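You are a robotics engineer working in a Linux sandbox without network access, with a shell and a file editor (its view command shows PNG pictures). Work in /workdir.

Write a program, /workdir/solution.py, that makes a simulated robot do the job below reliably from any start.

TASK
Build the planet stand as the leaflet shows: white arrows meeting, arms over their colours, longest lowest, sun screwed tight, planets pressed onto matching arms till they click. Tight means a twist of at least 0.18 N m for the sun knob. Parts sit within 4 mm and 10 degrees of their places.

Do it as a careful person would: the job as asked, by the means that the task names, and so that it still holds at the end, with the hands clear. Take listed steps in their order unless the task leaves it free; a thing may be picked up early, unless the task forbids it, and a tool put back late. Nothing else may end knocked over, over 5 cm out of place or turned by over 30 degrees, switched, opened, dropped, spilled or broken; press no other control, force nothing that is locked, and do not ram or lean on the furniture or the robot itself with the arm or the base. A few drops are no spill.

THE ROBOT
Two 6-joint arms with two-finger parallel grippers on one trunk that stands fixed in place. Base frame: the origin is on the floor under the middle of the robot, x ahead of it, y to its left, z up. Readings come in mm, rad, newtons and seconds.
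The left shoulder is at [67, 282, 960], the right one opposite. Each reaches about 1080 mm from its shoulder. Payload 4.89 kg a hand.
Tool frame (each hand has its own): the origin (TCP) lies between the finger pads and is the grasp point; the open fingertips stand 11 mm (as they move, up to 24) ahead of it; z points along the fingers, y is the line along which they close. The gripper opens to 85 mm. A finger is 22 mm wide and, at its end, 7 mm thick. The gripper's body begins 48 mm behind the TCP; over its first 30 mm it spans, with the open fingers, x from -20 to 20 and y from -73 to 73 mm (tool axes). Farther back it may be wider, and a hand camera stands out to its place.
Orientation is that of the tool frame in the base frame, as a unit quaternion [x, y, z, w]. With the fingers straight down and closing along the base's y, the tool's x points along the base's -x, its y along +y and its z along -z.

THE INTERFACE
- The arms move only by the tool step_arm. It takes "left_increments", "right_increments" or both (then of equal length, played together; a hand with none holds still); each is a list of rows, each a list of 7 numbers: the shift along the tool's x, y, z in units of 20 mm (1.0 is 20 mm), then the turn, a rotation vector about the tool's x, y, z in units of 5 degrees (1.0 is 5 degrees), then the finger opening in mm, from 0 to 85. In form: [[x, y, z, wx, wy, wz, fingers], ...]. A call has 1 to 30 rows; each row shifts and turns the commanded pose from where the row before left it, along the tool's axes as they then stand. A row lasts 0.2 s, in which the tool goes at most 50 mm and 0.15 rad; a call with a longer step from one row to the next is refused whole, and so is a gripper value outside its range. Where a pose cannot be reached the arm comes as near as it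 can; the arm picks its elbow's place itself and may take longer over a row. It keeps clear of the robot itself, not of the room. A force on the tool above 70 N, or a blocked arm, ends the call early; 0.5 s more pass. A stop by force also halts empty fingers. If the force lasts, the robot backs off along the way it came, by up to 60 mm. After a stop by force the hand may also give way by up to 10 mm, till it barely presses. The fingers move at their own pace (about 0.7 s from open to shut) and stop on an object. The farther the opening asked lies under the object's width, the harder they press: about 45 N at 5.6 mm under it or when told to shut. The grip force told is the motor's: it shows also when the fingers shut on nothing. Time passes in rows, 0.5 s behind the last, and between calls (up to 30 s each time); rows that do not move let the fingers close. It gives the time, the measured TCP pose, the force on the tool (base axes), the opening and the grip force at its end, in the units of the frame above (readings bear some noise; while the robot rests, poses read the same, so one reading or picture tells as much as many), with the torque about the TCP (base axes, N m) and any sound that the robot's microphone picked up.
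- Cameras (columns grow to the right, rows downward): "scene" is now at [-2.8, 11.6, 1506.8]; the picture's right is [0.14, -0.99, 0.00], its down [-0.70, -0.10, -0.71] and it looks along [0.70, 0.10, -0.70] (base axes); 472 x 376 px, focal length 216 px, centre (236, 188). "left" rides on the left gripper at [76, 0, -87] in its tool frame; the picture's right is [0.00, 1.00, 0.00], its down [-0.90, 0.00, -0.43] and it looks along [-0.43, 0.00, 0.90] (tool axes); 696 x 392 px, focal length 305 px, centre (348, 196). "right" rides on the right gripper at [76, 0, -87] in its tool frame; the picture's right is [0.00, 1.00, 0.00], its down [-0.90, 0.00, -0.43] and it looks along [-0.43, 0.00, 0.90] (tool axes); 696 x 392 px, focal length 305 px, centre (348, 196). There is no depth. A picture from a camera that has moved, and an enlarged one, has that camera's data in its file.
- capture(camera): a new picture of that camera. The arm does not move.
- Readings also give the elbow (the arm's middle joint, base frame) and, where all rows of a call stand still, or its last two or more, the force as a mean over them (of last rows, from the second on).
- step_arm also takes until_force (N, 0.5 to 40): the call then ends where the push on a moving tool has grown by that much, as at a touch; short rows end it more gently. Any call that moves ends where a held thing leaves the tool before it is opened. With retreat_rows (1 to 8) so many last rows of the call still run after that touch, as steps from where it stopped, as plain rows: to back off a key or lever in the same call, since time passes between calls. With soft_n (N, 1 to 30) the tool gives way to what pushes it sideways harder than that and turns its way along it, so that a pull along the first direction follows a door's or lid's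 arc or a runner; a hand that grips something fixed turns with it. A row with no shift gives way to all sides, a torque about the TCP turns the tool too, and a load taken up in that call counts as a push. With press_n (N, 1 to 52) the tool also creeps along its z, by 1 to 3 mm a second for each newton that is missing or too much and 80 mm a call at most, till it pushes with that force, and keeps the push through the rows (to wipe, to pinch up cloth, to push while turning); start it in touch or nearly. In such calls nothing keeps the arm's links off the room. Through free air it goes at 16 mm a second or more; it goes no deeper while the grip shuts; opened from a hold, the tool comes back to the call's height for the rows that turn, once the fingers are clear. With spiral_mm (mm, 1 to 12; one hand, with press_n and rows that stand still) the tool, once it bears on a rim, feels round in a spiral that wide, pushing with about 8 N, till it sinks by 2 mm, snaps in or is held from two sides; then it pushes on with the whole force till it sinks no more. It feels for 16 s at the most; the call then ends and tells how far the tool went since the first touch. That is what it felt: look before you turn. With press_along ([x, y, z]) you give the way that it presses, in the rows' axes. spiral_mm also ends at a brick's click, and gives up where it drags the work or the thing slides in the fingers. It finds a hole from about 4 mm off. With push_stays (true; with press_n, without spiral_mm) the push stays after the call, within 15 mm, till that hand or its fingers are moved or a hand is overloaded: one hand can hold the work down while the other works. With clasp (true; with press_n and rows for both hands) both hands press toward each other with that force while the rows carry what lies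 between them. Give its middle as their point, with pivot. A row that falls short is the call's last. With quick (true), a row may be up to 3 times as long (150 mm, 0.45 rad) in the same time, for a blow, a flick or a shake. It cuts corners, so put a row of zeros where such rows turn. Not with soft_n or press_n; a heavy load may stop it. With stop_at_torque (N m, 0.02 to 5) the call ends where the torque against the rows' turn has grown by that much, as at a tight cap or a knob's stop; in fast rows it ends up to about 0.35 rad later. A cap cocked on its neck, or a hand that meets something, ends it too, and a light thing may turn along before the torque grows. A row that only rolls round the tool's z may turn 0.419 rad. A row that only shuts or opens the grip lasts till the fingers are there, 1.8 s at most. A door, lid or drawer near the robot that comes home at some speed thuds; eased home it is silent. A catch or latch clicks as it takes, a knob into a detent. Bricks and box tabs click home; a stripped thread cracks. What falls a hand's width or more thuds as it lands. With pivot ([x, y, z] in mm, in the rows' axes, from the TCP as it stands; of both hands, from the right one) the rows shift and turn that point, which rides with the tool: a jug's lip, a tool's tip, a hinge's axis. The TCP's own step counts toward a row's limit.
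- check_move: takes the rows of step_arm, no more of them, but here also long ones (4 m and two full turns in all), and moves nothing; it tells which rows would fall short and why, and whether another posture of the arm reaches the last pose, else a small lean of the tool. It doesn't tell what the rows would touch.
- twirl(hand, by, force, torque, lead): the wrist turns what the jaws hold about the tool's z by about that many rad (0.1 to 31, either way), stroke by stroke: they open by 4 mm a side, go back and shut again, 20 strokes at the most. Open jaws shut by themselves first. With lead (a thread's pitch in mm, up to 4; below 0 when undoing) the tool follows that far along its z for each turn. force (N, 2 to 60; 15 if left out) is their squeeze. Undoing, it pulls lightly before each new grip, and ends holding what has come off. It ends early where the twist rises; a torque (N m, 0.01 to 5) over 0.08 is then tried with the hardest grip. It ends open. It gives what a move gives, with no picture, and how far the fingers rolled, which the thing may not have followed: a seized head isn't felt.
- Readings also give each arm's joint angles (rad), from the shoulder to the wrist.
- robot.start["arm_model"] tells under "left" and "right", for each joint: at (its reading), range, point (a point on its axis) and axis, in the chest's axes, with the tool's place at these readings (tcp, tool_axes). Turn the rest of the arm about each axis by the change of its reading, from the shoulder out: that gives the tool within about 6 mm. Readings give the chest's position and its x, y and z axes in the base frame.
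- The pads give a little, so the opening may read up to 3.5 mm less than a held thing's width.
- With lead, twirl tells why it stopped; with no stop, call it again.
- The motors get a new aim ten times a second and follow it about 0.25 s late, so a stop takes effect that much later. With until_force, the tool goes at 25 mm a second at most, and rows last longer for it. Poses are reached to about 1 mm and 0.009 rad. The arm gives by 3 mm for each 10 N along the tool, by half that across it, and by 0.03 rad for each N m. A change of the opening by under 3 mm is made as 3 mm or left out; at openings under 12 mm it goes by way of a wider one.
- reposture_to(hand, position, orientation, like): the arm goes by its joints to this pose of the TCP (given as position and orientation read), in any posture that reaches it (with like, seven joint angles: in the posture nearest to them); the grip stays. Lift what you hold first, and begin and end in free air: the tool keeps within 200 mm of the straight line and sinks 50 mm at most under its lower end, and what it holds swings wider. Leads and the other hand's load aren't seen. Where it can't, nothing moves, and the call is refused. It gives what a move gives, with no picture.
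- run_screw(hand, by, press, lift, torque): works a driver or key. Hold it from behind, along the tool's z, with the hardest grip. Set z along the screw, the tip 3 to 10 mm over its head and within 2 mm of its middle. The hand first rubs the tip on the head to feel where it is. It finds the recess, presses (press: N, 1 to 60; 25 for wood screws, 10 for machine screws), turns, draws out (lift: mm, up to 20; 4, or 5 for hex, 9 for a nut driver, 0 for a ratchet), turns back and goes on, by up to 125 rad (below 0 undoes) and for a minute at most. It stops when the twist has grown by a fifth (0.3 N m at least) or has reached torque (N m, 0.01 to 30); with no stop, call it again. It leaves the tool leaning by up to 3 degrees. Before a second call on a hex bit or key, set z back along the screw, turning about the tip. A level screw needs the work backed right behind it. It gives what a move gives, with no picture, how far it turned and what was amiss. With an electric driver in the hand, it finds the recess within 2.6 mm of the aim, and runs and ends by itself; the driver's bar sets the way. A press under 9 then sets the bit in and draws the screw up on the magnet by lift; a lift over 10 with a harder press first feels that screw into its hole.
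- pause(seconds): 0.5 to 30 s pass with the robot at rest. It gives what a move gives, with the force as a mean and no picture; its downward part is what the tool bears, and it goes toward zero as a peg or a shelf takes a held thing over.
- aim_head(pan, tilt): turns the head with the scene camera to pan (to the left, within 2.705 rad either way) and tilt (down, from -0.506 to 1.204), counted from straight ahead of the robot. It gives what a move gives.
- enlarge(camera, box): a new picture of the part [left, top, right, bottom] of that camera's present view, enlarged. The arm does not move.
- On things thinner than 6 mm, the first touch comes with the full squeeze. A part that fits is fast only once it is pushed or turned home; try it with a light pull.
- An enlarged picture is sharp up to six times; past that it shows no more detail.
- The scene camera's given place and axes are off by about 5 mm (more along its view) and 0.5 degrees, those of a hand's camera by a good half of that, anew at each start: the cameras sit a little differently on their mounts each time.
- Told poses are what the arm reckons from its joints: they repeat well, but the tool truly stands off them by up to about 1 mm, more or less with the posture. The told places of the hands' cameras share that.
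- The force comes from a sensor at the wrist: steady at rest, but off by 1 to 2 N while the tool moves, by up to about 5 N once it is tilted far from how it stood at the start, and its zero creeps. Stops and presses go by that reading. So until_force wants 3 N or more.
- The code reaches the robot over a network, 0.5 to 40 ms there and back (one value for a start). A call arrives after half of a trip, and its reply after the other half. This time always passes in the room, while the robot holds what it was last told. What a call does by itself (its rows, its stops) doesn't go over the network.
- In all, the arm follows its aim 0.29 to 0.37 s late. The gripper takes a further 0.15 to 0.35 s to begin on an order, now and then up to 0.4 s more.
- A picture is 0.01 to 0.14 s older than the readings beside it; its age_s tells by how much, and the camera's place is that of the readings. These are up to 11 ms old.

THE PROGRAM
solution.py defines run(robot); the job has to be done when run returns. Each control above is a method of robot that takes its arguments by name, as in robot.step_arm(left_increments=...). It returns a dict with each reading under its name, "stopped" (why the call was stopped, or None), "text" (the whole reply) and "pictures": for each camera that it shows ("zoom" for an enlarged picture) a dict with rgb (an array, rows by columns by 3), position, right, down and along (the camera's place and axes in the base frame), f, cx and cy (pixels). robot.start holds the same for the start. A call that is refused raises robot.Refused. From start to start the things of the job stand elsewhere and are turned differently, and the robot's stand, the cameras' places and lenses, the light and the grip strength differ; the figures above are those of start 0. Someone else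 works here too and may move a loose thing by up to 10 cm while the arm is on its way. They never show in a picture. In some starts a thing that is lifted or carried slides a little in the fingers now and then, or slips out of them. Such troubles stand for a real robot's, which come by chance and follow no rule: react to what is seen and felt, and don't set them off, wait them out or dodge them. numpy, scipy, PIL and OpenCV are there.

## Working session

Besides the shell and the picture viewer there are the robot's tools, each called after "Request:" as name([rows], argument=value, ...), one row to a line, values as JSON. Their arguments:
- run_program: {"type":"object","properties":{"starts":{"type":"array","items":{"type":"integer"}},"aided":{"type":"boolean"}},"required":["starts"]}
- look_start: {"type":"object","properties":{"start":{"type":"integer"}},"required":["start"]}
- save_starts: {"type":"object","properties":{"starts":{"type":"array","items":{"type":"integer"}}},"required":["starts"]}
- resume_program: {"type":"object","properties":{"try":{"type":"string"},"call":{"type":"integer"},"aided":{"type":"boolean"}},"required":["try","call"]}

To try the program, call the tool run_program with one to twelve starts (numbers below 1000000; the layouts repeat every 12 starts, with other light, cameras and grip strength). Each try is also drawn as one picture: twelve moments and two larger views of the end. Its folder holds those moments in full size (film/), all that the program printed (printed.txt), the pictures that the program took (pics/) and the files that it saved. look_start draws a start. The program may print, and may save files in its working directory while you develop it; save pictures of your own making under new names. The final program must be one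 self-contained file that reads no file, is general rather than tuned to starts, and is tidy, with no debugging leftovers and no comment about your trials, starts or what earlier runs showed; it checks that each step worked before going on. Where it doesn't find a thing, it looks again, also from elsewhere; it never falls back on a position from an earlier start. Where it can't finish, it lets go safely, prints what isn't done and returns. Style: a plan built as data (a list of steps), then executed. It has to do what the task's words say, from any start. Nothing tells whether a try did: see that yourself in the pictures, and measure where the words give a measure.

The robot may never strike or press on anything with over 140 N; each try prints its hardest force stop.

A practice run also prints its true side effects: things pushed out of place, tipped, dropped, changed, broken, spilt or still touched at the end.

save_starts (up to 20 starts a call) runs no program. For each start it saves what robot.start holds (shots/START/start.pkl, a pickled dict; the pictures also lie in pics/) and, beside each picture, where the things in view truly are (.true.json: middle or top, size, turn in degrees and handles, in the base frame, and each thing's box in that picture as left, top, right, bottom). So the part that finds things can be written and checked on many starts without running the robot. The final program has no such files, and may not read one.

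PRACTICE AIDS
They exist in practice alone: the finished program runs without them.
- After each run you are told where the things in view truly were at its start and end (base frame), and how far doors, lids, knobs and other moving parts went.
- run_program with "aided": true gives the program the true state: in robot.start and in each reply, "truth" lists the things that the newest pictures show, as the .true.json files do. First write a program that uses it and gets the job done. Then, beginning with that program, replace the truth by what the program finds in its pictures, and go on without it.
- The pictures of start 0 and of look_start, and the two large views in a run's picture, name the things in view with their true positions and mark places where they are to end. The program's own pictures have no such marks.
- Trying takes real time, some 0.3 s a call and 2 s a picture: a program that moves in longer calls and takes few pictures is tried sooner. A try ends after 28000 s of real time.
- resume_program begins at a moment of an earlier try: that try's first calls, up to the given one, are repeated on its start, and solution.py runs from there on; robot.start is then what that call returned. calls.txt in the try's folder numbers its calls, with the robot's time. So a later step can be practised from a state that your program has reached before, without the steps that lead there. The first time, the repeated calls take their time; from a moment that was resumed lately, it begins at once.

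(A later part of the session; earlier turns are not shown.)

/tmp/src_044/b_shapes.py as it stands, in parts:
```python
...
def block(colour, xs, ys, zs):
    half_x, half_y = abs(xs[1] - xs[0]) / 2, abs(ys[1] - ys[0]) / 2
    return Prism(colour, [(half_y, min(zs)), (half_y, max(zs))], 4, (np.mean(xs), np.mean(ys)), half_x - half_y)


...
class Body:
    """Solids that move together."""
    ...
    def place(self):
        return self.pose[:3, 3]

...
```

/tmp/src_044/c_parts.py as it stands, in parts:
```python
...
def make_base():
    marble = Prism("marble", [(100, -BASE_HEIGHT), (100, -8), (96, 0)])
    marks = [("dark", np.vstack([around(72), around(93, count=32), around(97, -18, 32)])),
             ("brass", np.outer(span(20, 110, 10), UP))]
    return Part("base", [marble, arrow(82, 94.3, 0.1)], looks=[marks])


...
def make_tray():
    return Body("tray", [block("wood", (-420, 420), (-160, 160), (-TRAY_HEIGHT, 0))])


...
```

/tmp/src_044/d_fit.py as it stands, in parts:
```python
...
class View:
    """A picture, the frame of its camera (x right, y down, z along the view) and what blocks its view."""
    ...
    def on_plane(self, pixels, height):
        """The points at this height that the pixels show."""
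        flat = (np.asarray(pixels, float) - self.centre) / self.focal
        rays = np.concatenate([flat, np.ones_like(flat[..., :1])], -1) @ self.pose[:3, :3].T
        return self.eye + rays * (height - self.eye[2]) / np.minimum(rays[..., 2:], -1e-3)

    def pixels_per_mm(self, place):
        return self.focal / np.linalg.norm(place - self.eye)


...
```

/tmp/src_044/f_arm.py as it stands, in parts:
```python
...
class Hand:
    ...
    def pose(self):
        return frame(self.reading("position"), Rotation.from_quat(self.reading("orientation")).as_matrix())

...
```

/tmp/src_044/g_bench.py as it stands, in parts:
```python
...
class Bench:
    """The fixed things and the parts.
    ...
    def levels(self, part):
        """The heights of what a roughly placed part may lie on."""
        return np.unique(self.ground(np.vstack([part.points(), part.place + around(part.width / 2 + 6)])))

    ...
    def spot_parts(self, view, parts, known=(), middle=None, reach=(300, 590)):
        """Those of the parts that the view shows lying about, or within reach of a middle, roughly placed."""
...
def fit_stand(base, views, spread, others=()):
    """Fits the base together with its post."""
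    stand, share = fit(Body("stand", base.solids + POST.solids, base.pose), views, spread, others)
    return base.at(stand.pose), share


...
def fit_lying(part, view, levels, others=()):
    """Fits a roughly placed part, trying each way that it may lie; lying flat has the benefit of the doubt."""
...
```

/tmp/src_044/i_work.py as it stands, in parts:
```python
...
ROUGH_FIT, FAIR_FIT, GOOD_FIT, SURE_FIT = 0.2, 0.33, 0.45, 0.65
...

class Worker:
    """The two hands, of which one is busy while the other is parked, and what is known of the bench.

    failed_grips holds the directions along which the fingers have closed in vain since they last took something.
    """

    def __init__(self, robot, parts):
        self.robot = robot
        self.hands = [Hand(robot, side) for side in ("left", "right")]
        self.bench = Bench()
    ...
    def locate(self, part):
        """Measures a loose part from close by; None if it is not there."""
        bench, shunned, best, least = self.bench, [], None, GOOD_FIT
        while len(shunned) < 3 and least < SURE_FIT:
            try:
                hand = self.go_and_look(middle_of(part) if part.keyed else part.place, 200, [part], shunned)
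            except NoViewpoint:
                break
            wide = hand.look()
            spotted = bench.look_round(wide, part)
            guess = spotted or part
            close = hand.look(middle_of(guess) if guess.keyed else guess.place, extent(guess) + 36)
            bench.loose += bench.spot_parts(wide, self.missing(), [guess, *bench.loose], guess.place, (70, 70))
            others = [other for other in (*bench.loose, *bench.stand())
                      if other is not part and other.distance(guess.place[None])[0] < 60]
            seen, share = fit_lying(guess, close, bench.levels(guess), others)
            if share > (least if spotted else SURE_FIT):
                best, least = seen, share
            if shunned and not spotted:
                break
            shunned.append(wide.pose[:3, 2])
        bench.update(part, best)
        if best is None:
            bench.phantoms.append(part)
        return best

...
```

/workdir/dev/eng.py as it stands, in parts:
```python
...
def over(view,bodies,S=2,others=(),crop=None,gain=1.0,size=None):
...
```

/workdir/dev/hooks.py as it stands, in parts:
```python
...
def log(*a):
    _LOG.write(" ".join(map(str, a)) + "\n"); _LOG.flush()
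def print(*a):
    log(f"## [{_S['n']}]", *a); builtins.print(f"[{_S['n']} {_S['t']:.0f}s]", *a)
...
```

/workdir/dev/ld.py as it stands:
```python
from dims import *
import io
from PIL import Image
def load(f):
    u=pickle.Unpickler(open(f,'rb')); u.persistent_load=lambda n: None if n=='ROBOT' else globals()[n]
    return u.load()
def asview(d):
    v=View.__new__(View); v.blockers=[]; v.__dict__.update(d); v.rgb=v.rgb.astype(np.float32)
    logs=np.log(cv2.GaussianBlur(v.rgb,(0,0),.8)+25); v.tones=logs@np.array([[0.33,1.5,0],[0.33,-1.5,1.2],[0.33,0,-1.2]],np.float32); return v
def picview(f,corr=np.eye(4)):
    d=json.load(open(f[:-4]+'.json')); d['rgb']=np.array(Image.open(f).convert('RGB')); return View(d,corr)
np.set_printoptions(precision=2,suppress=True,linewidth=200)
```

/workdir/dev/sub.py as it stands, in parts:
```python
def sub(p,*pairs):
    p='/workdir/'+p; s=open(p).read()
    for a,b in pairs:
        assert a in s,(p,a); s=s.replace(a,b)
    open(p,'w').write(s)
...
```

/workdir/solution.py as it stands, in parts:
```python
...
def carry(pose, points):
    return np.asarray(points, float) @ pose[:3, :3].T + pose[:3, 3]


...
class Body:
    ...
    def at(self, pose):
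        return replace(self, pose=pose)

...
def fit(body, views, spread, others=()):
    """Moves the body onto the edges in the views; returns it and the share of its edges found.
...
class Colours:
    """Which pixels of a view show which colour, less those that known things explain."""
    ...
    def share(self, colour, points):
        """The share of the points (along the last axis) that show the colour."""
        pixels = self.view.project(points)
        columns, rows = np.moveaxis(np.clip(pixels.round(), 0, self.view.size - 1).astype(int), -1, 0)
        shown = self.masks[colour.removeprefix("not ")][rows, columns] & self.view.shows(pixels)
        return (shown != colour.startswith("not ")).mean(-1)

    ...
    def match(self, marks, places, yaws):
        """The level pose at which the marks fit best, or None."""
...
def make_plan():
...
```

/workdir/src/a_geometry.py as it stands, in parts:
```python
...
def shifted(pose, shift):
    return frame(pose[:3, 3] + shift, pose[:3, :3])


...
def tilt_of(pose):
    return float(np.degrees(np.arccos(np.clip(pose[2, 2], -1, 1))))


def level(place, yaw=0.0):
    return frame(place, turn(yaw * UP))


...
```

View /tmp/m.png

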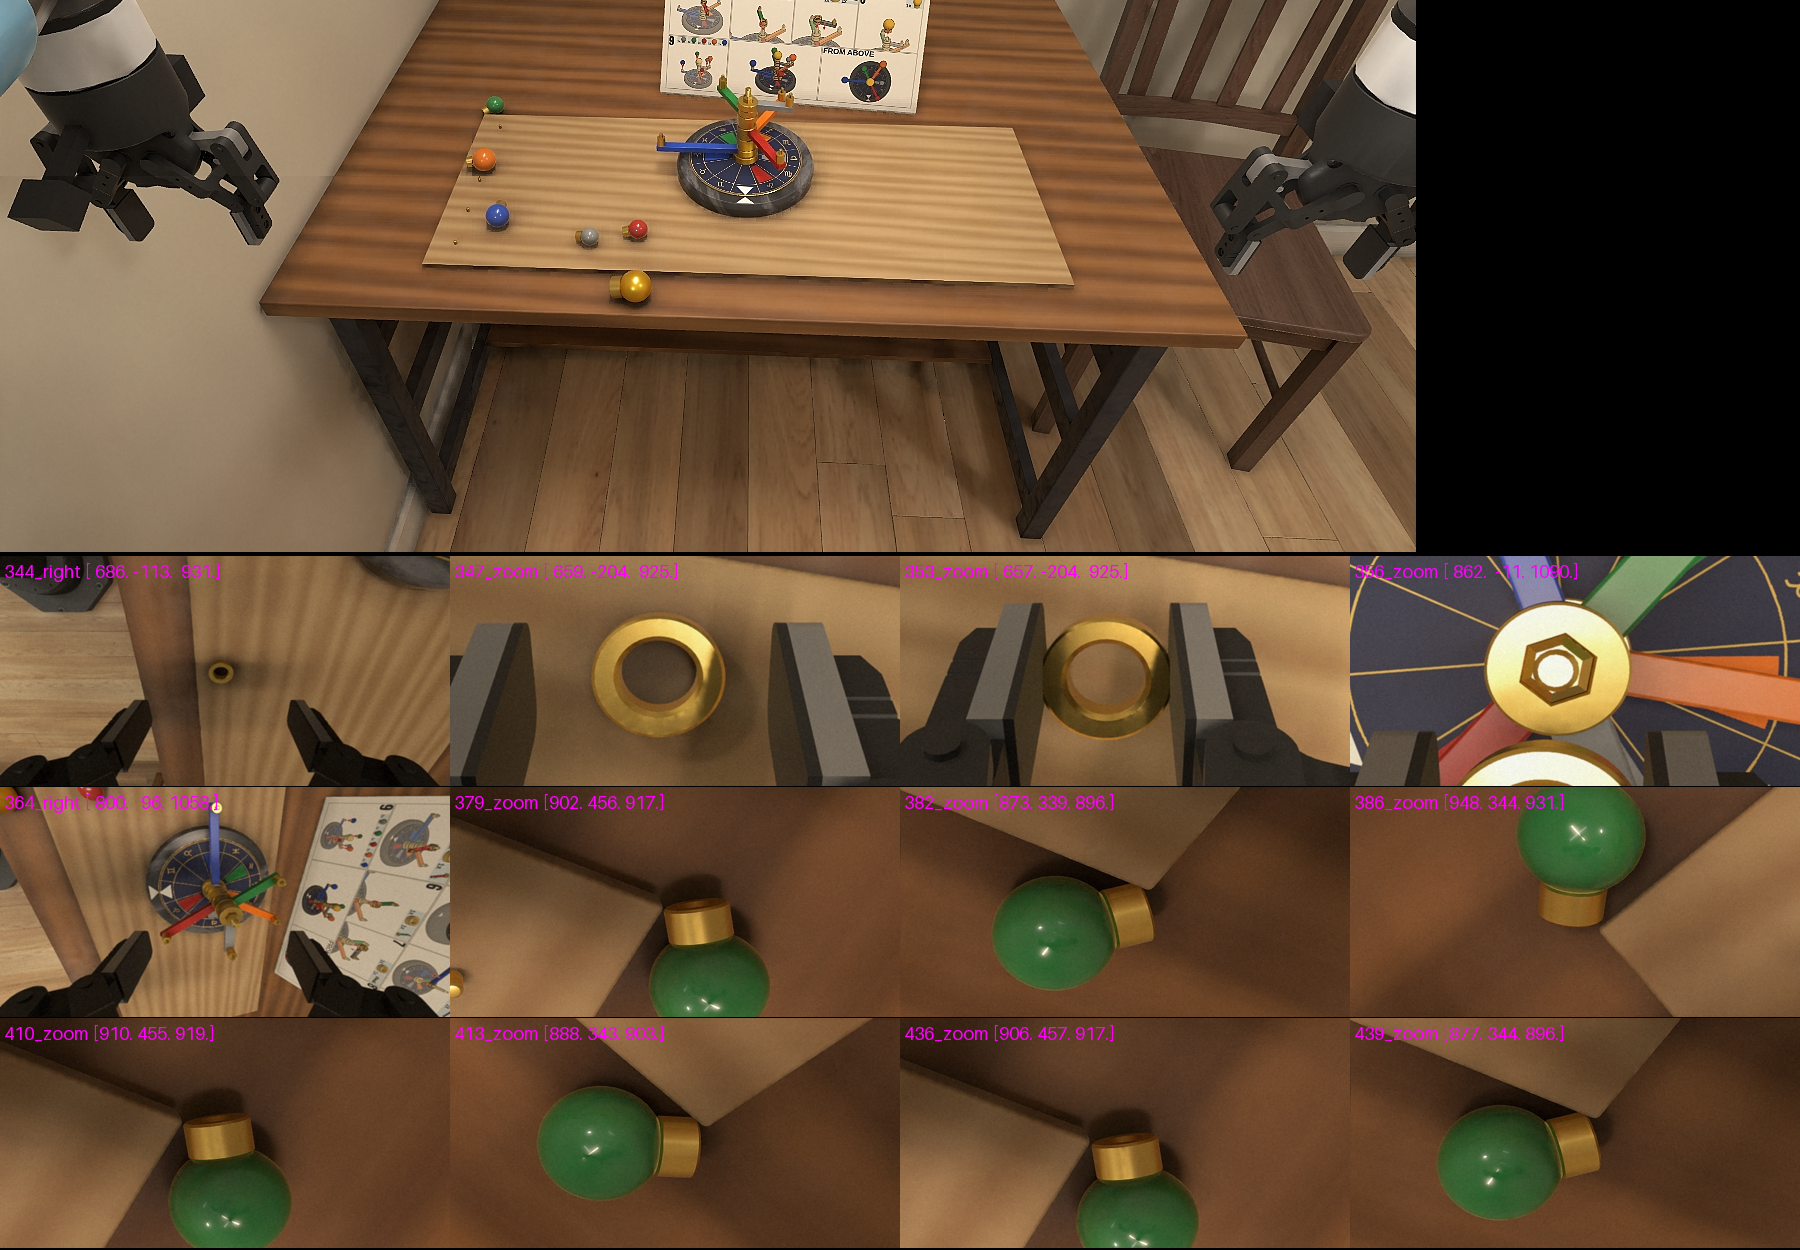

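```bash
cd /workdir && python3 dev/build.py >/dev/null; cat dev/eng.py | head -20; cat > /tmp/tcol.py <<'EOF'
import sys,glob,re,os; sys.path.insert(0,'/workdir/dev')
from ld import *
rows=[]
kit={s.part.name:s.part for s in make_plan()}
for run in sorted(glob.glob('/workdir/runs/04[0-3]_start*')):
    if not os.path.exists(run+'/log.txt'): continue
    for l in open(run+'/log.txt'):
        m=re.match(r'   fit(\d+) locate (.*) q=([\d.]+) at.*tilt ([\d.]+)',l)
        if m and float(m[3])>0.45:
            try: fn,body,view,a,(seen,share)=load(f'{run}/fits/{int(m[1]):03d}.pkl')
            except Exception as e: continue
            view=asview(view); colour,points=kit[seen.name].looks[0][0]
            c=Colours(view); s=float(c.share(colour,carry(seen.pose,points)))
            rows.append((seen.name,s,share,run.split('/')[-1],int(m[1]),float(m[4])))
pickle.dump(rows,open('/tmp/tcol.pkl','wb'))
for name in kit:
    r=sorted([x for x in rows if x[0]==name],key=lambda x:x[1])
    print(name,len(r),np.percentile([x[1] for x in r],[1,5,25,50]).round(2))
    for x in r[:14 if name=='spacer' else 4]: print('     ',round(x[1],2),round(x[2],2),x[3:])
EOF
time python3 /tmp/tcol.py; cp /tmp/solution_044.py solution.py
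```

```text
import sys,glob,pickle,json,time
sys.path.insert(0,'/workdir'); sys.path.insert(0,'/workdir/dev')
for f in sorted(glob.glob('/workdir/src/*.py')):
    exec(compile(open(f).read(),f,'exec'))
from mont import mont
def pk(f): return pickle.load(open(f,'rb'))
def over(view,bodies,S=2,others=(),crop=None,gain=1.0,size=None):
    im=cv2.resize(cv2.convertScaleAbs(view.rgb[:,:,::-1],alpha=gain),None,fx=S,fy=S,interpolation=cv2.INTER_CUBIC)
    for b in bodies:
        P,uv,n=visible_edges(b,view,others)
        for q in uv: cv2.circle(im,tuple(np.round(((q+.5)*S-.5)*16).astype(int)),int(12 if S>=1.5 else 6),(0,255,0),-1,cv2.LINE_AA,4)
    if crop is not None:
        c=(view.project(np.array(crop))+.5)*S; w,h=size or (300,300)
        im=cv2.getRectSubPix(im,(w,h),(float(c[0]),float(c[1])))
    return im
dial 28 [1. 1. 1. 1.]
      1.0 0.88 ('041_start72', 18, 0.0)
      1.0 0.91 ('041_start73', 18, 0.0)
      1.0 0.9 ('041_start74', 18, 0.0)
      1.0 0.84 ('041_start75', 18, 0.0)
blue arm 32 [0.77 0.92 1.   1.  ]
      0.75 0.88 ('041_start76', 25, 0.0)
      0.81 0.9 ('041_start81', 30, 0.0)
      1.0 0.91 ('041_start72', 25, 0.0)
      1.0 0.9 ('041_start73', 25, 0.0)
spacer 146 [0.59 0.88 1.   1.  ]
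      0.28 0.93 ('041_start81', 79, 0.0)
      0.56 0.9 ('041_start76', 46, 0.1)
      0.62 0.9 ('043_start95', 46, 0.0)
      0.69 0.9 ('041_start74', 72, 0.0)
      0.72 0.84 ('043_start92', 169, 0.0)
      0.75 0.96 ('041_start77', 95, 0.0)
      0.84 0.91 ('041_start72', 44, 0.0)
      0.88 0.94 ('041_start81', 110, 0.0)
      0.88 0.95 ('043_start89', 66, 24.4)
      0.88 0.92 ('043_start93', 109, 0.0)
      0.91 0.92 ('041_start72', 82, 0.0)
      0.91 0.94 ('043_start95', 33, 33.6)
      0.94 0.98 ('041_start77', 35, 24.8)
      0.94 0.89 ('041_start80', 129, 0.0)
orange arm 28 [0.5 0.8 1.  1. ]
      0.44 0.89 ('041_start72', 38, 0.0)
      0.69 0.9 ('043_start85', 36, 0.0)
      1.0 0.92 ('041_start73', 37, 0.0)
      1.0 0.89 ('041_start74', 37, 0.0)
red arm 30 [0.33 0.57 1.   1.  ]
      0.31 0.79 ('043_start95', 52, 0.0)
      0.38 0.87 ('043_start85', 48, 0.0)
      0.81 0.89 ('041_start73', 73, 0.0)
      0.81 0.9 ('041_start82', 80, 0.0)
green arm 30 [0.69 1.   1.   1.  ]
      0.56 0.89 ('041_start76', 68, 0.0)
      1.0 0.89 ('041_start72', 64, 0.0)
      1.0 0.86 ('041_start73', 88, 0.0)
      1.0 0.88 ('041_start74', 91, 0.0)
grey arm 35 [0.33 0.46 1.   1.  ]
      0.31 0.48 ('043_start88', 160, 109.6)
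      0.38 0.46 ('042_start73', 14, 104.4)
      0.5 0.84 ('043_start88', 174, 0.0)
      0.75 0.84 ('043_start94', 105, 0.7)
sun 29 [0.8  0.85 0.96 1.  ]
      0.78 0.87 ('043_start88', 200, 78.0)
      0.85 0.79 ('041_start72', 88, 78.1)
      0.85 0.85 ('043_start88', 191, 80.5)
      0.9 0.84 ('043_start86', 136, 69.2)
orange planet 60 [0.02 0.72 0.9  0.94]
      0.0 0.53 ('043_start91', 171, 5.7)
      0.04 0.46 ('043_start91', 163, 75.6)
      0.21 0.47 ('043_start91', 161, 1.5)
      0.75 0.81 ('043_start93', 148, 90.5)
green planet 33 [0.81 0.85 0.92 1.  ]
      0.81 0.81 ('041_start80', 181, 95.0)
      0.81 0.87 ('043_start92', 230, 94.8)
      0.89 0.97 ('041_start72', 107, 75.3)
      0.89 0.81 ('043_start90', 121, 74.6)
grey planet 32 [0.75 0.78 0.86 0.9 ]
      0.74 0.82 ('043_start91', 120, 82.5)
      0.76 0.78 ('043_start88', 227, 1.2)
      0.79 0.87 ('041_start78', 130, 79.7)
      0.79 0.79 ('041_start81', 170, 76.8)
red planet 28 [0.9  0.9  0.98 1.  ]
      0.9 0.86 ('041_start81', 176, 78.0)
      0.9 0.82 ('043_start93', 171, 78.3)
      0.92 0.88 ('043_start91', 126, 80.7)
      0.93 0.78 ('041_start79', 142, 79.5)
blue planet 30 [0.63 0.71 0.77 0.85]
      0.61 0.75 ('043_start88', 247, 79.7)
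      0.69 0.89 ('043_start87', 216, 88.8)
      0.73 0.93 ('043_start88', 239, 91.9)
      0.73 0.94 ('043_start91', 136, 91.8)
real	0m16.637s
user	0m15.576s
sys	0m0.343s
```

```bash
cd /workdir && cat > /tmp/tph.py <<'EOF'
import sys,glob,re,os; sys.path.insert(0,'/workdir/dev')
from ld import *
d='/workdir/runs/045_start31209/pics/'
plan=make_plan(); b=Bench(); b.base=make_base().at(level((860,-15.5,773),90)); b.tray=make_tray().at(level((820,-15.5,749),90))
b.table=Body("table", [block("wood", (530, 1600), (-900, 900), (540, 740))])
b.built=[s.part.at(b.base.pose@s.part.pose) for s in plan[:10]]
wanted=[s.part for s in plan[10:]]
def overview(k):
    ps=[]
    for i in range(k,k+6):
        j=json.load(open(d+f'{i}_zoom.json')); j['rgb']=np.array(Image.open(d+f'{i}_zoom.png').convert('RGB')); ps.append(j)
    t=[p['rgb'] for p in ps]; v=View({**ps[0],'rgb':np.vstack([np.hstack(t[:3]),np.hstack(t[3:])])})
    sh=b.base.place-fit_stand(b.base,[v],(9,9,9,0,0,0),b.built)[0].place; v.pose=shifted(v.told,sh); return v
if __name__=='__main__':
  for k in (371,469,510,576,629,755,891,907,942):
    v=overview(k); print(k,[(p.name,p.place.round()) for p in b.spot_parts(v,wanted) if p.name in('spacer','sun')])
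  ims=[]
  for f in sorted(glob.glob(d+'*_left.png')+glob.glob(d+'*_right.png'),key=lambda f:int(os.path.basename(f).split('_')[0])):
    n=int(os.path.basename(f).split('_')[0])
    if n<377 or not os.path.exists(d+f'{n+1}_zoom.png') or os.path.exists(d+f'{n+2}_zoom.png') and not os.path.exists(d+f'{n+3}_zoom.png'): continue
    close=picview(d+f'{n+1}_zoom.png'); mid=close.on_plane(close.size/2,750)
    size=close.size[1]/close.pixels_per_mm(mid)
    if size>76: continue
    g=wanted[0].at(level(mid)); 
    seen,share=fit_lying(g,close,b.levels(g),[])
    colour,points=g.looks[0][0]; s=float(Colours(close).share(colour,carry(seen.pose,points)))
    print(n,mid.round(),round(size),'share',round(share,2),'col',round(s,2),'tilt',round(tilt_of(seen.pose)),flush=True)
    ims.append(cv2.resize(over(close,[seen],1),(348,196)))
  while len(ims)%5: ims.append(ims[0]*0)
  cv2.imwrite('/tmp/m.png',np.vstack([np.hstack(ims[i:i+5]) for i in range(0,len(ims),5)]))
EOF
time python3 /tmp/tph.py
```

```text
371 [('sun', array([625., 123., 760.])), ('spacer', array([1169.,  -68.,  745.]))]
469 [('sun', array([625., 122., 760.])), ('spacer', array([1168.,  -69.,  745.]))]
510 [('sun', array([624., 123., 760.])), ('spacer', array([1169.,  -68.,  745.]))]
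576 [('sun', array([625., 122., 760.])), ('spacer', array([1168.,  -69.,  745.]))]
629 [('sun', array([624., 123., 760.])), ('spacer', array([1168.,  -69.,  745.]))]
755 [('sun', array([624., 123., 760.])), ('spacer', array([1169.,  -68.,  745.]))]
891 [('sun', array([625., 123., 760.])), ('spacer', array([1169.,  -68.,  745.]))]
907 [('sun', array([624., 123., 760.])), ('spacer', array([1169.,  -68.,  745.]))]
942 [('sun', array([711.,  93., 769.])), ('spacer', array([1168.,  -69.,  745.]))]
378 [983. 406. 750.] 59 share 0.6 col 0.22 tilt 93
381 [986. 402. 750.] 59 share 0.48 col 0.22 tilt 0
385 [987. 403. 750.] 59 share 0.42 col 0.31 tilt 0
388 [1001.  393.  750.] 73 share 0.42 col 0.0 tilt 0
409 [991. 405. 750.] 59 share 0.5 col 0.12 tilt 0
412 [985. 402. 750.] 59 share 0.42 col 0.28 tilt 0
416 [1000.  392.  750.] 73 share 0.53 col 0.0 tilt 41
435 [987. 409. 750.] 59 share 0.58 col 0.12 tilt 90
438 [986. 403. 750.] 59 share 0.54 col 0.44 tilt 116
441 [988. 404. 750.] 59 share 0.37 col 0.31 tilt 0
445 [999. 393. 750.] 72 share 0.45 col 0.0 tilt 0
463 [987. 401. 750.] 62 share 0.34 col 0.0 tilt 76
466 [988. 402. 750.] 62 share 0.24 col 0.0 tilt 0
477 [852. 386. 750.] 62 share 0.57 col 0.62 tilt 94
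480 [841. 382. 750.] 62 share 0.48 col 0.19 tilt 0
484 [841. 392. 750.] 62 share 0.57 col 0.5 tilt 89
504 [752. 321. 750.] 73 share 0.32 col 0.31 tilt 0
507 [843. 390. 750.] 64 share 0.11 col 0.0 tilt 76
518 [847. 266. 750.] 62 share 0.38 col 0.22 tilt 0
521 [840. 267. 750.] 62 share 0.44 col 0.38 tilt 97
524 [837. 267. 750.] 63 share 0.6 col 0.62 tilt 85
545 [750. 329. 750.] 68 share 0.5 col 0.22 tilt 84
548 [754. 328. 750.] 71 share 0.58 col 0.56 tilt 85
552 [773. 320. 750.] 73 share 0.25 col 0.0 tilt 91
570 [761. 317. 750.] 64 share 0.03 col 0.0 tilt 100
573 [759. 322. 750.] 64 share 0.03 col 0.0 tilt 87
595 [694.  30. 750.] 62 share 0.45 col 0.34 tilt 0
598 [695.  37. 750.] 62 share 0.52 col 0.62 tilt 91
601 [688.  32. 750.] 62 share 0.47 col 0.47 tilt 91
623 [689.  31. 750.] 62 share 0.02 col 0.0 tilt 0
626 [688.  30. 750.] 62 share 0.1 col 0.0 tilt 88
636 [725. 143. 750.] 62 share 0.43 col 0.09 tilt 0
639 [723. 145. 750.] 62 share 0.37 col 0.31 tilt 0
642 [787. 177. 750.] 67 share 0.44 col 0.5 tilt 96
646 [795. 187. 750.] 76 share 0.5 col 0.06 tilt 0
672 [712. 205. 750.] 66 share 0.41 col 0.44 tilt 92
678 [753. 296. 750.] 72 share 0.46 col 0.31 tilt 0
696 [868. 274. 750.] 62 share 0.46 col 0.19 tilt 82
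699 [860. 275. 750.] 62 share 0.62 col 0.56 tilt 88
703 [872. 278. 750.] 62 share 0.4 col 0.31 tilt 90
721 [872. 281. 750.] 62 share 0.4 col 0.19 tilt 86
724 [865. 286. 750.] 62 share 0.45 col 0.47 tilt 86
727 [864. 281. 750.] 62 share 0.35 col 0.31 tilt 0
746 [756. 301. 750.] 73 share 0.32 col 0.56 tilt 88
749 [753. 297. 750.] 70 share 0.46 col 0.47 tilt 82
752 [752. 296. 750.] 67 share 0.47 col 0.22 tilt 84
762 [724. 144. 750.] 62 share 0.4 col 0.06 tilt 0
765 [711. 205. 750.] 65 share 0.46 col 0.47 tilt 83
768 [720. 142. 750.] 62 share 0.37 col 0.09 tilt 0
772 [718. 124. 750.] 73 share 0.62 col 0.0 tilt 17
788 [709. 206. 750.] 65 share 0.43 col 0.44 tilt 79
791 [818. 201. 750.] 73 share 0.46 col 0.44 tilt 102
794 [713. 205. 750.] 65 share 0.31 col 0.28 tilt 0
811 [712. 204. 750.] 62 share 0.47 col 0.59 tilt 100
814 [711. 201. 750.] 62 share 0.44 col 0.47 tilt 95
817 [710. 202. 750.] 62 share 0.38 col 0.09 tilt 0
835 [711. 204. 750.] 62 share 0.47 col 0.38 tilt 92
838 [711. 203. 750.] 62 share 0.48 col 0.47 tilt 95
841 [711. 203. 750.] 62 share 0.41 col 0.09 tilt 0
858 [712. 204. 750.] 62 share 0.51 col 0.41 tilt 100
861 [712. 202. 750.] 62 share 0.35 col 0.22 tilt 0
864 [709. 203. 750.] 62 share 0.37 col 0.06 tilt 0
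881 [713. 205. 750.] 62 share 0.46 col 0.31 tilt 81
884 [711. 201. 750.] 62 share 0.45 col 0.38 tilt 95
887 [711. 203. 750.] 62 share 0.46 col 0.56 tilt 73
898 [797. -25. 750.] 71 share 0.5 col 0.03 tilt 112
901 [ 713. -122.  750.] 72 share 0.46 col 0.47 tilt 80
904 [778. -26. 750.] 70 share 0.51 col 0.09 tilt 70
915 [628. 151. 750.] 59 share 0.62 col 0.81 tilt 78
936 [630. 146. 750.] 61 share 0.22 col 0.0 tilt 91
939 [631. 147. 750.] 61 share 0.25 col 0.0 tilt 0
961 [713. 208. 750.] 68 share 0.3 col 0.34 tilt 0
964 [712. 205. 750.] 69 share 0.37 col 0.31 tilt 70
968 [712. 206. 750.] 68 share 0.34 col 0.41 tilt 93
975 [ 703. -121.  750.] 61 share 0.5 col 0.56 tilt 91
978 [ 706. -123.  750.] 62 share 0.36 col 0.56 tilt 102
981 [ 700. -123.  750.] 62 share 0.3 col 0.28 tilt 0
1026 [ 704. -130.  750.] 62 share 0.33 col 0.06 tilt 0
1029 [ 704. -126.  750.] 62 share 0.46 col 0.53 tilt 93
1032 [ 701. -136.  750.] 62 share 0.58 col 0.5 tilt 103
real	1m52.088s
user	3m33.285s
sys	0m1.218s
```

```bash
cd /workdir && cat > /tmp/tseq.py <<'EOF'
import glob,re,collections,numpy as np
allq=collections.defaultdict(list)
for f in sorted(glob.glob('/workdir/runs/0[34]*_start*/log.txt')):
    L=open(f).read().splitlines(); i=0; cur=None
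    for i,l in enumerate(L):
        m=re.match(r'   fit(\d+) locate (.*) q=([\d.]+) at (\[.*?\]).*tilt ([\d.]+)',l)
        if m:
            if cur and cur[0]==m[2]: cur[1].append((float(m[3]),m[4],m[5],m[1]))
            else: cur=[m[2],[(float(m[3]),m[4],m[5],m[1])]]
        elif cur and (l.startswith('   grasp') or l.startswith('##') or l.startswith('====')):
            best=max(cur[1]); allq[cur[0].split()[-1]].append(best[0])
            if 0.45<best[0]<0.7 and l.startswith('   grasp'):
                nxt=next((x for x in L[i:] if re.search(r'check_hold .* q=|^##|====',x) and x.startswith(('   fit','##','===='))),'')
                print(f.split('/')[3],cur[0],[c[0] for c in cur[1]],best[1:],'->',nxt.strip()[:70])
            cur=None
for k,v in allq.items(): print(k,len(v),np.percentile(v,[1,3,10,50]).round(2))
EOF
python3 /tmp/tseq.py
```

```text
030_start51 grey arm [0.38, 0.4, 0.28, 0.37, 0.5] ('[927.41 -37.87 790.98]', '11.0', '271') -> ## [592] grey arm: the grey arm has moved
030_start51 grey arm [0.34, 0.33, 0.57] ('[926.54 -37.54 793.39]', '13.9', '280') -> ## [616] grey arm: the grey arm has moved
030_start51 grey arm [0.42, 0.41, 0.53] ('[926.49 -32.68 786.31]', '9.2', '289') -> ## [641] grey arm: the fingers met something at the grey arm
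030_start51 grey arm [0.33, 0.4, 0.45, 0.33, 0.49] ('[927.89 -37.42 790.17]', '11.4', '302') -> ## [687] grey arm: the grey arm has moved
030_start52 blue arm [0.51] ('[760.82 -40.51 753.37]', '0.0', '99') -> ## [145] blue arm: the blue arm has moved
030_start52 blue arm [0.66] ('[761.94 -40.71 754.07]', '21.1', '106') -> ## [164] blue arm: the fingers met something at the blue arm
030_start52 blue arm [0.5] ('[761.29 -40.74 753.37]', '0.0', '113') -> ## [182] blue arm: the blue arm has moved
030_start52 blue arm [0.54] ('[766.45 -39.13 744.38]', '0.0', '120') -> ## [202] blue arm: the blue arm cannot be grasped where it lies
030_start55 sun [0.51] ('[734.04 399.53 766.71]', '86.2', '171') -> ## [470] sun: the sun has moved
030_start55 sun [0.45, 0.52] ('[734.19 399.45 766.84]', '80.2', '180') -> ## [485] sun: the sun has moved
030_start55 sun [0.47] ('[730.41 397.7  774.24]', '7.6', '186') -> ## [497] sun: the sun has moved
030_start55 sun [0.6] ('[734.47 399.52 766.84]', '58.9', '192') -> ## [509] sun: the sun has moved
030_start55 sun [0.63] ('[732.24 404.14 766.44]', '58.8', '198') -> ## [521] sun: the sun has moved
030_start57 green arm [0.69] ('[820.7  227.51 753.04]', '0.0', '94') -> fit96 check_hold green arm q=0.69 at [821.28 227.57 792.76] d [ 0.14 -
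030_start57 grey arm [0.64] ('[ 946.43 -420.51  753.22]', '5.5', '142') -> fit144 check_hold grey arm q=0.63 at [ 946.92 -421.21  795.57] d [-0.3
034_start51 grey arm [0.42, 0.38, 0.37, 0.43, 0.62, 0.44] ('[928.76 -32.84 788.21]', '13.0', '10') -> ## [508] grey arm: the grey arm has moved
039_start64 spacer [0.56, 0.55, 0.51] ('[674.94 502.54 761.61]', '81.7', '162') -> fit173 check_hold blue planet q=0.83 at [695.08 496.42 805.35] d [-0.9
039_start64 spacer [0.56, 0.39] ('[627.76 448.76 744.08]', '22.2', '246') -> fit259 check_hold green planet q=0.80 at [631.5  439.93 793.36] d [-0.
039_start64 spacer [0.0, 0.0, 0.45, 0.42, 0.3, 0.49, 0.21] ('[786.73 376.09 753.42]', '16.4', '273') -> fit281 check_hold green planet q=0.72 at [792.55 382.42 801.  ] d [ 0.
039_start64 spacer [0.0, 0.0, 0.41, 0.3, 0.32, 0.46, 0.3] ('[729.62 169.25 761.25]', '72.4', '299') -> ## [750] spacer: the green planet has moved
039_start64 spacer [0.39, 0.38, 0.25, 0.36, 0.44, 0.32, 0.49, 0.25] ('[939.1  476.39 762.22]', '83.6', '423') -> fit437 check_hold orange planet q=0.85 at [920.08 476.24 804.29] d [ 0
039_start64 spacer [0.06, 0.06, 0.48, 0.33, 0.59] ('[785.35 400.42 760.52]', '93.4', '452') -> ## [1037] spacer: the spacer has moved
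039_start64 spacer [0.33, 0.43, 0.51] ('[785.69 400.34 760.67]', '90.3', '464') -> ## [1055] spacer: the spacer has moved
039_start64 spacer [0.47, 0.27, 0.5] ('[785.52 400.21 759.68]', '94.7', '476') -> ## [1074] spacer: the spacer has moved
039_start66 green planet [0.66] ('[792.5  383.19 760.99]', '123.7', '187') -> fit189 check_hold green planet q=0.50 at [792.22 381.21 800.74] d [ 0.
042_start73 grey arm [0.17, 0.24, 0.31, 0.34, 0.37, 0.39, 0.46, 0.37] ('[844.16 -13.63 790.5 ]', '104.4', '14') -> ## [360] grey arm: the grey arm cannot be grasped where it lies
043_start88 grey arm [0.37, 0.48, 0.34] ('[698.14 -43.88 763.51]', '109.6', '160') -> ## [409] grey arm: the grey arm is no longer in the fingers
043_start91 orange planet [0.51] ('[970.48  95.26 772.77]', '0.0', '142') -> ## [738] orange planet: the orange planet cannot be grasped where it l
043_start91 orange planet [0.49] ('[938.26  30.49 775.6 ]', '4.4', '146') -> ## [752] orange planet: the orange planet has moved
043_start91 orange planet [0.12, 0.46, 0.13] ('[974.59 140.26 765.88]', '66.4', '153') -> ## [770] orange planet: the orange planet cannot be grasped where it l
043_start95 orange planet [0.42, 0.46] ('[959.17 144.73 806.06]', '7.1', '162') -> ## [758] orange planet: the orange planet has moved
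043_start95 orange planet [0.32, 0.29, 0.47] ('[970.45 114.25 790.39]', '66.6', '171') -> ## [777] orange planet: the orange planet cannot be grasped where it l
043_start95 orange planet [0.39, 0.49, 0.38] ('[966.78  99.62 773.22]', '0.0', '177') -> ## [794] orange planet: the orange planet cannot be grasped where it l
043_start95 orange planet [0.33, 0.02, 0.02, 0.27, 0.39, 0.52] ('[950.44  94.7  771.77]', '0.0', '193') -> ## [851] orange planet: the orange planet cannot be grasped where it l
043_start95 orange planet [0.37, 0.02, 0.06, 0.2, 0.39, 0.49] ('[950.68  88.32 798.12]', '0.0', '207') -> ## [908] orange planet: the orange planet cannot be grasped where it l
043_start95 orange planet [0.49, 0.41] ('[989.24  43.51 764.69]', '0.0', '211') -> ## [926] orange planet: the orange planet has moved
043_start95 orange planet [0.14, 0.28, 0.01, 0.01, 0.36, 0.44, 0.52] ('[950.5   88.62 796.86]', '0.0', '236') -> ## [1004] orange planet: the orange planet cannot be grasped where it 
043_start95 orange planet [0.44, 0.34, 0.02, 0.1, 0.19, 0.4, 0.46] ('[950.63  89.   795.42]', '0.0', '252') -> ## [1070] orange planet: the orange planet cannot be grasped where it 
dial 54 [0.83 0.84 0.85 0.9 ]
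arm 354 [0.19 0.47 0.77 0.87]
spacer 308 [0.46 0.51 0.88 0.93]
sun 78 [0.5  0.54 0.79 0.89]
planet 347 [0.46 0.51 0.78 0.88]
```

```bash
cd /workdir && cat > /tmp/p.py <<'EOF'
import sys; sys.path.insert(0,'/workdir/dev')
from sub import *
sub('src/i_work.py',
 ('''class Worker:
''','''def shows_colour(part, view):
    """Whether the view has the part's main colour where the part is supposed to be."""
    colour, points = part.looks[0][0]
    return Colours(view).share(colour, carry(part.pose, points)) > 0.65


class Worker:
'''),
 ('''            if share > (least if spotted else SURE_FIT):
''','''            plausible = spotted and (seen.keyed or shows_colour(seen, close))
            if share > (least if plausible else SURE_FIT):
'''))
EOF
python3 /tmp/p.py && python3 dev/build.py --final && python3 /tmp/unused.py | sed -n '1p;$p' && diff /tmp/solution_044.py solution.py; cp -r src /tmp/src_046; cp solution.py /tmp/solution_046.py
```

```text
2169 lines
unused ['run']
120 ['    # Moving', '    # Finding', '    # Holding'] False
1500a1501,1506
> def shows_colour(part, view):
>     """Whether the view has the part's main colour where the part is supposed to be."""
>     colour, points = part.looks[0][0]
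>     return Colours(view).share(colour, carry(part.pose, points)) > 0.65
> 
> 
1667c1673,1674
<             if share > (least if spotted else SURE_FIT):
---
>             plausible = spotted and (seen.keyed or shows_colour(seen, close))
>             if share > (least if plausible else SURE_FIT):
```

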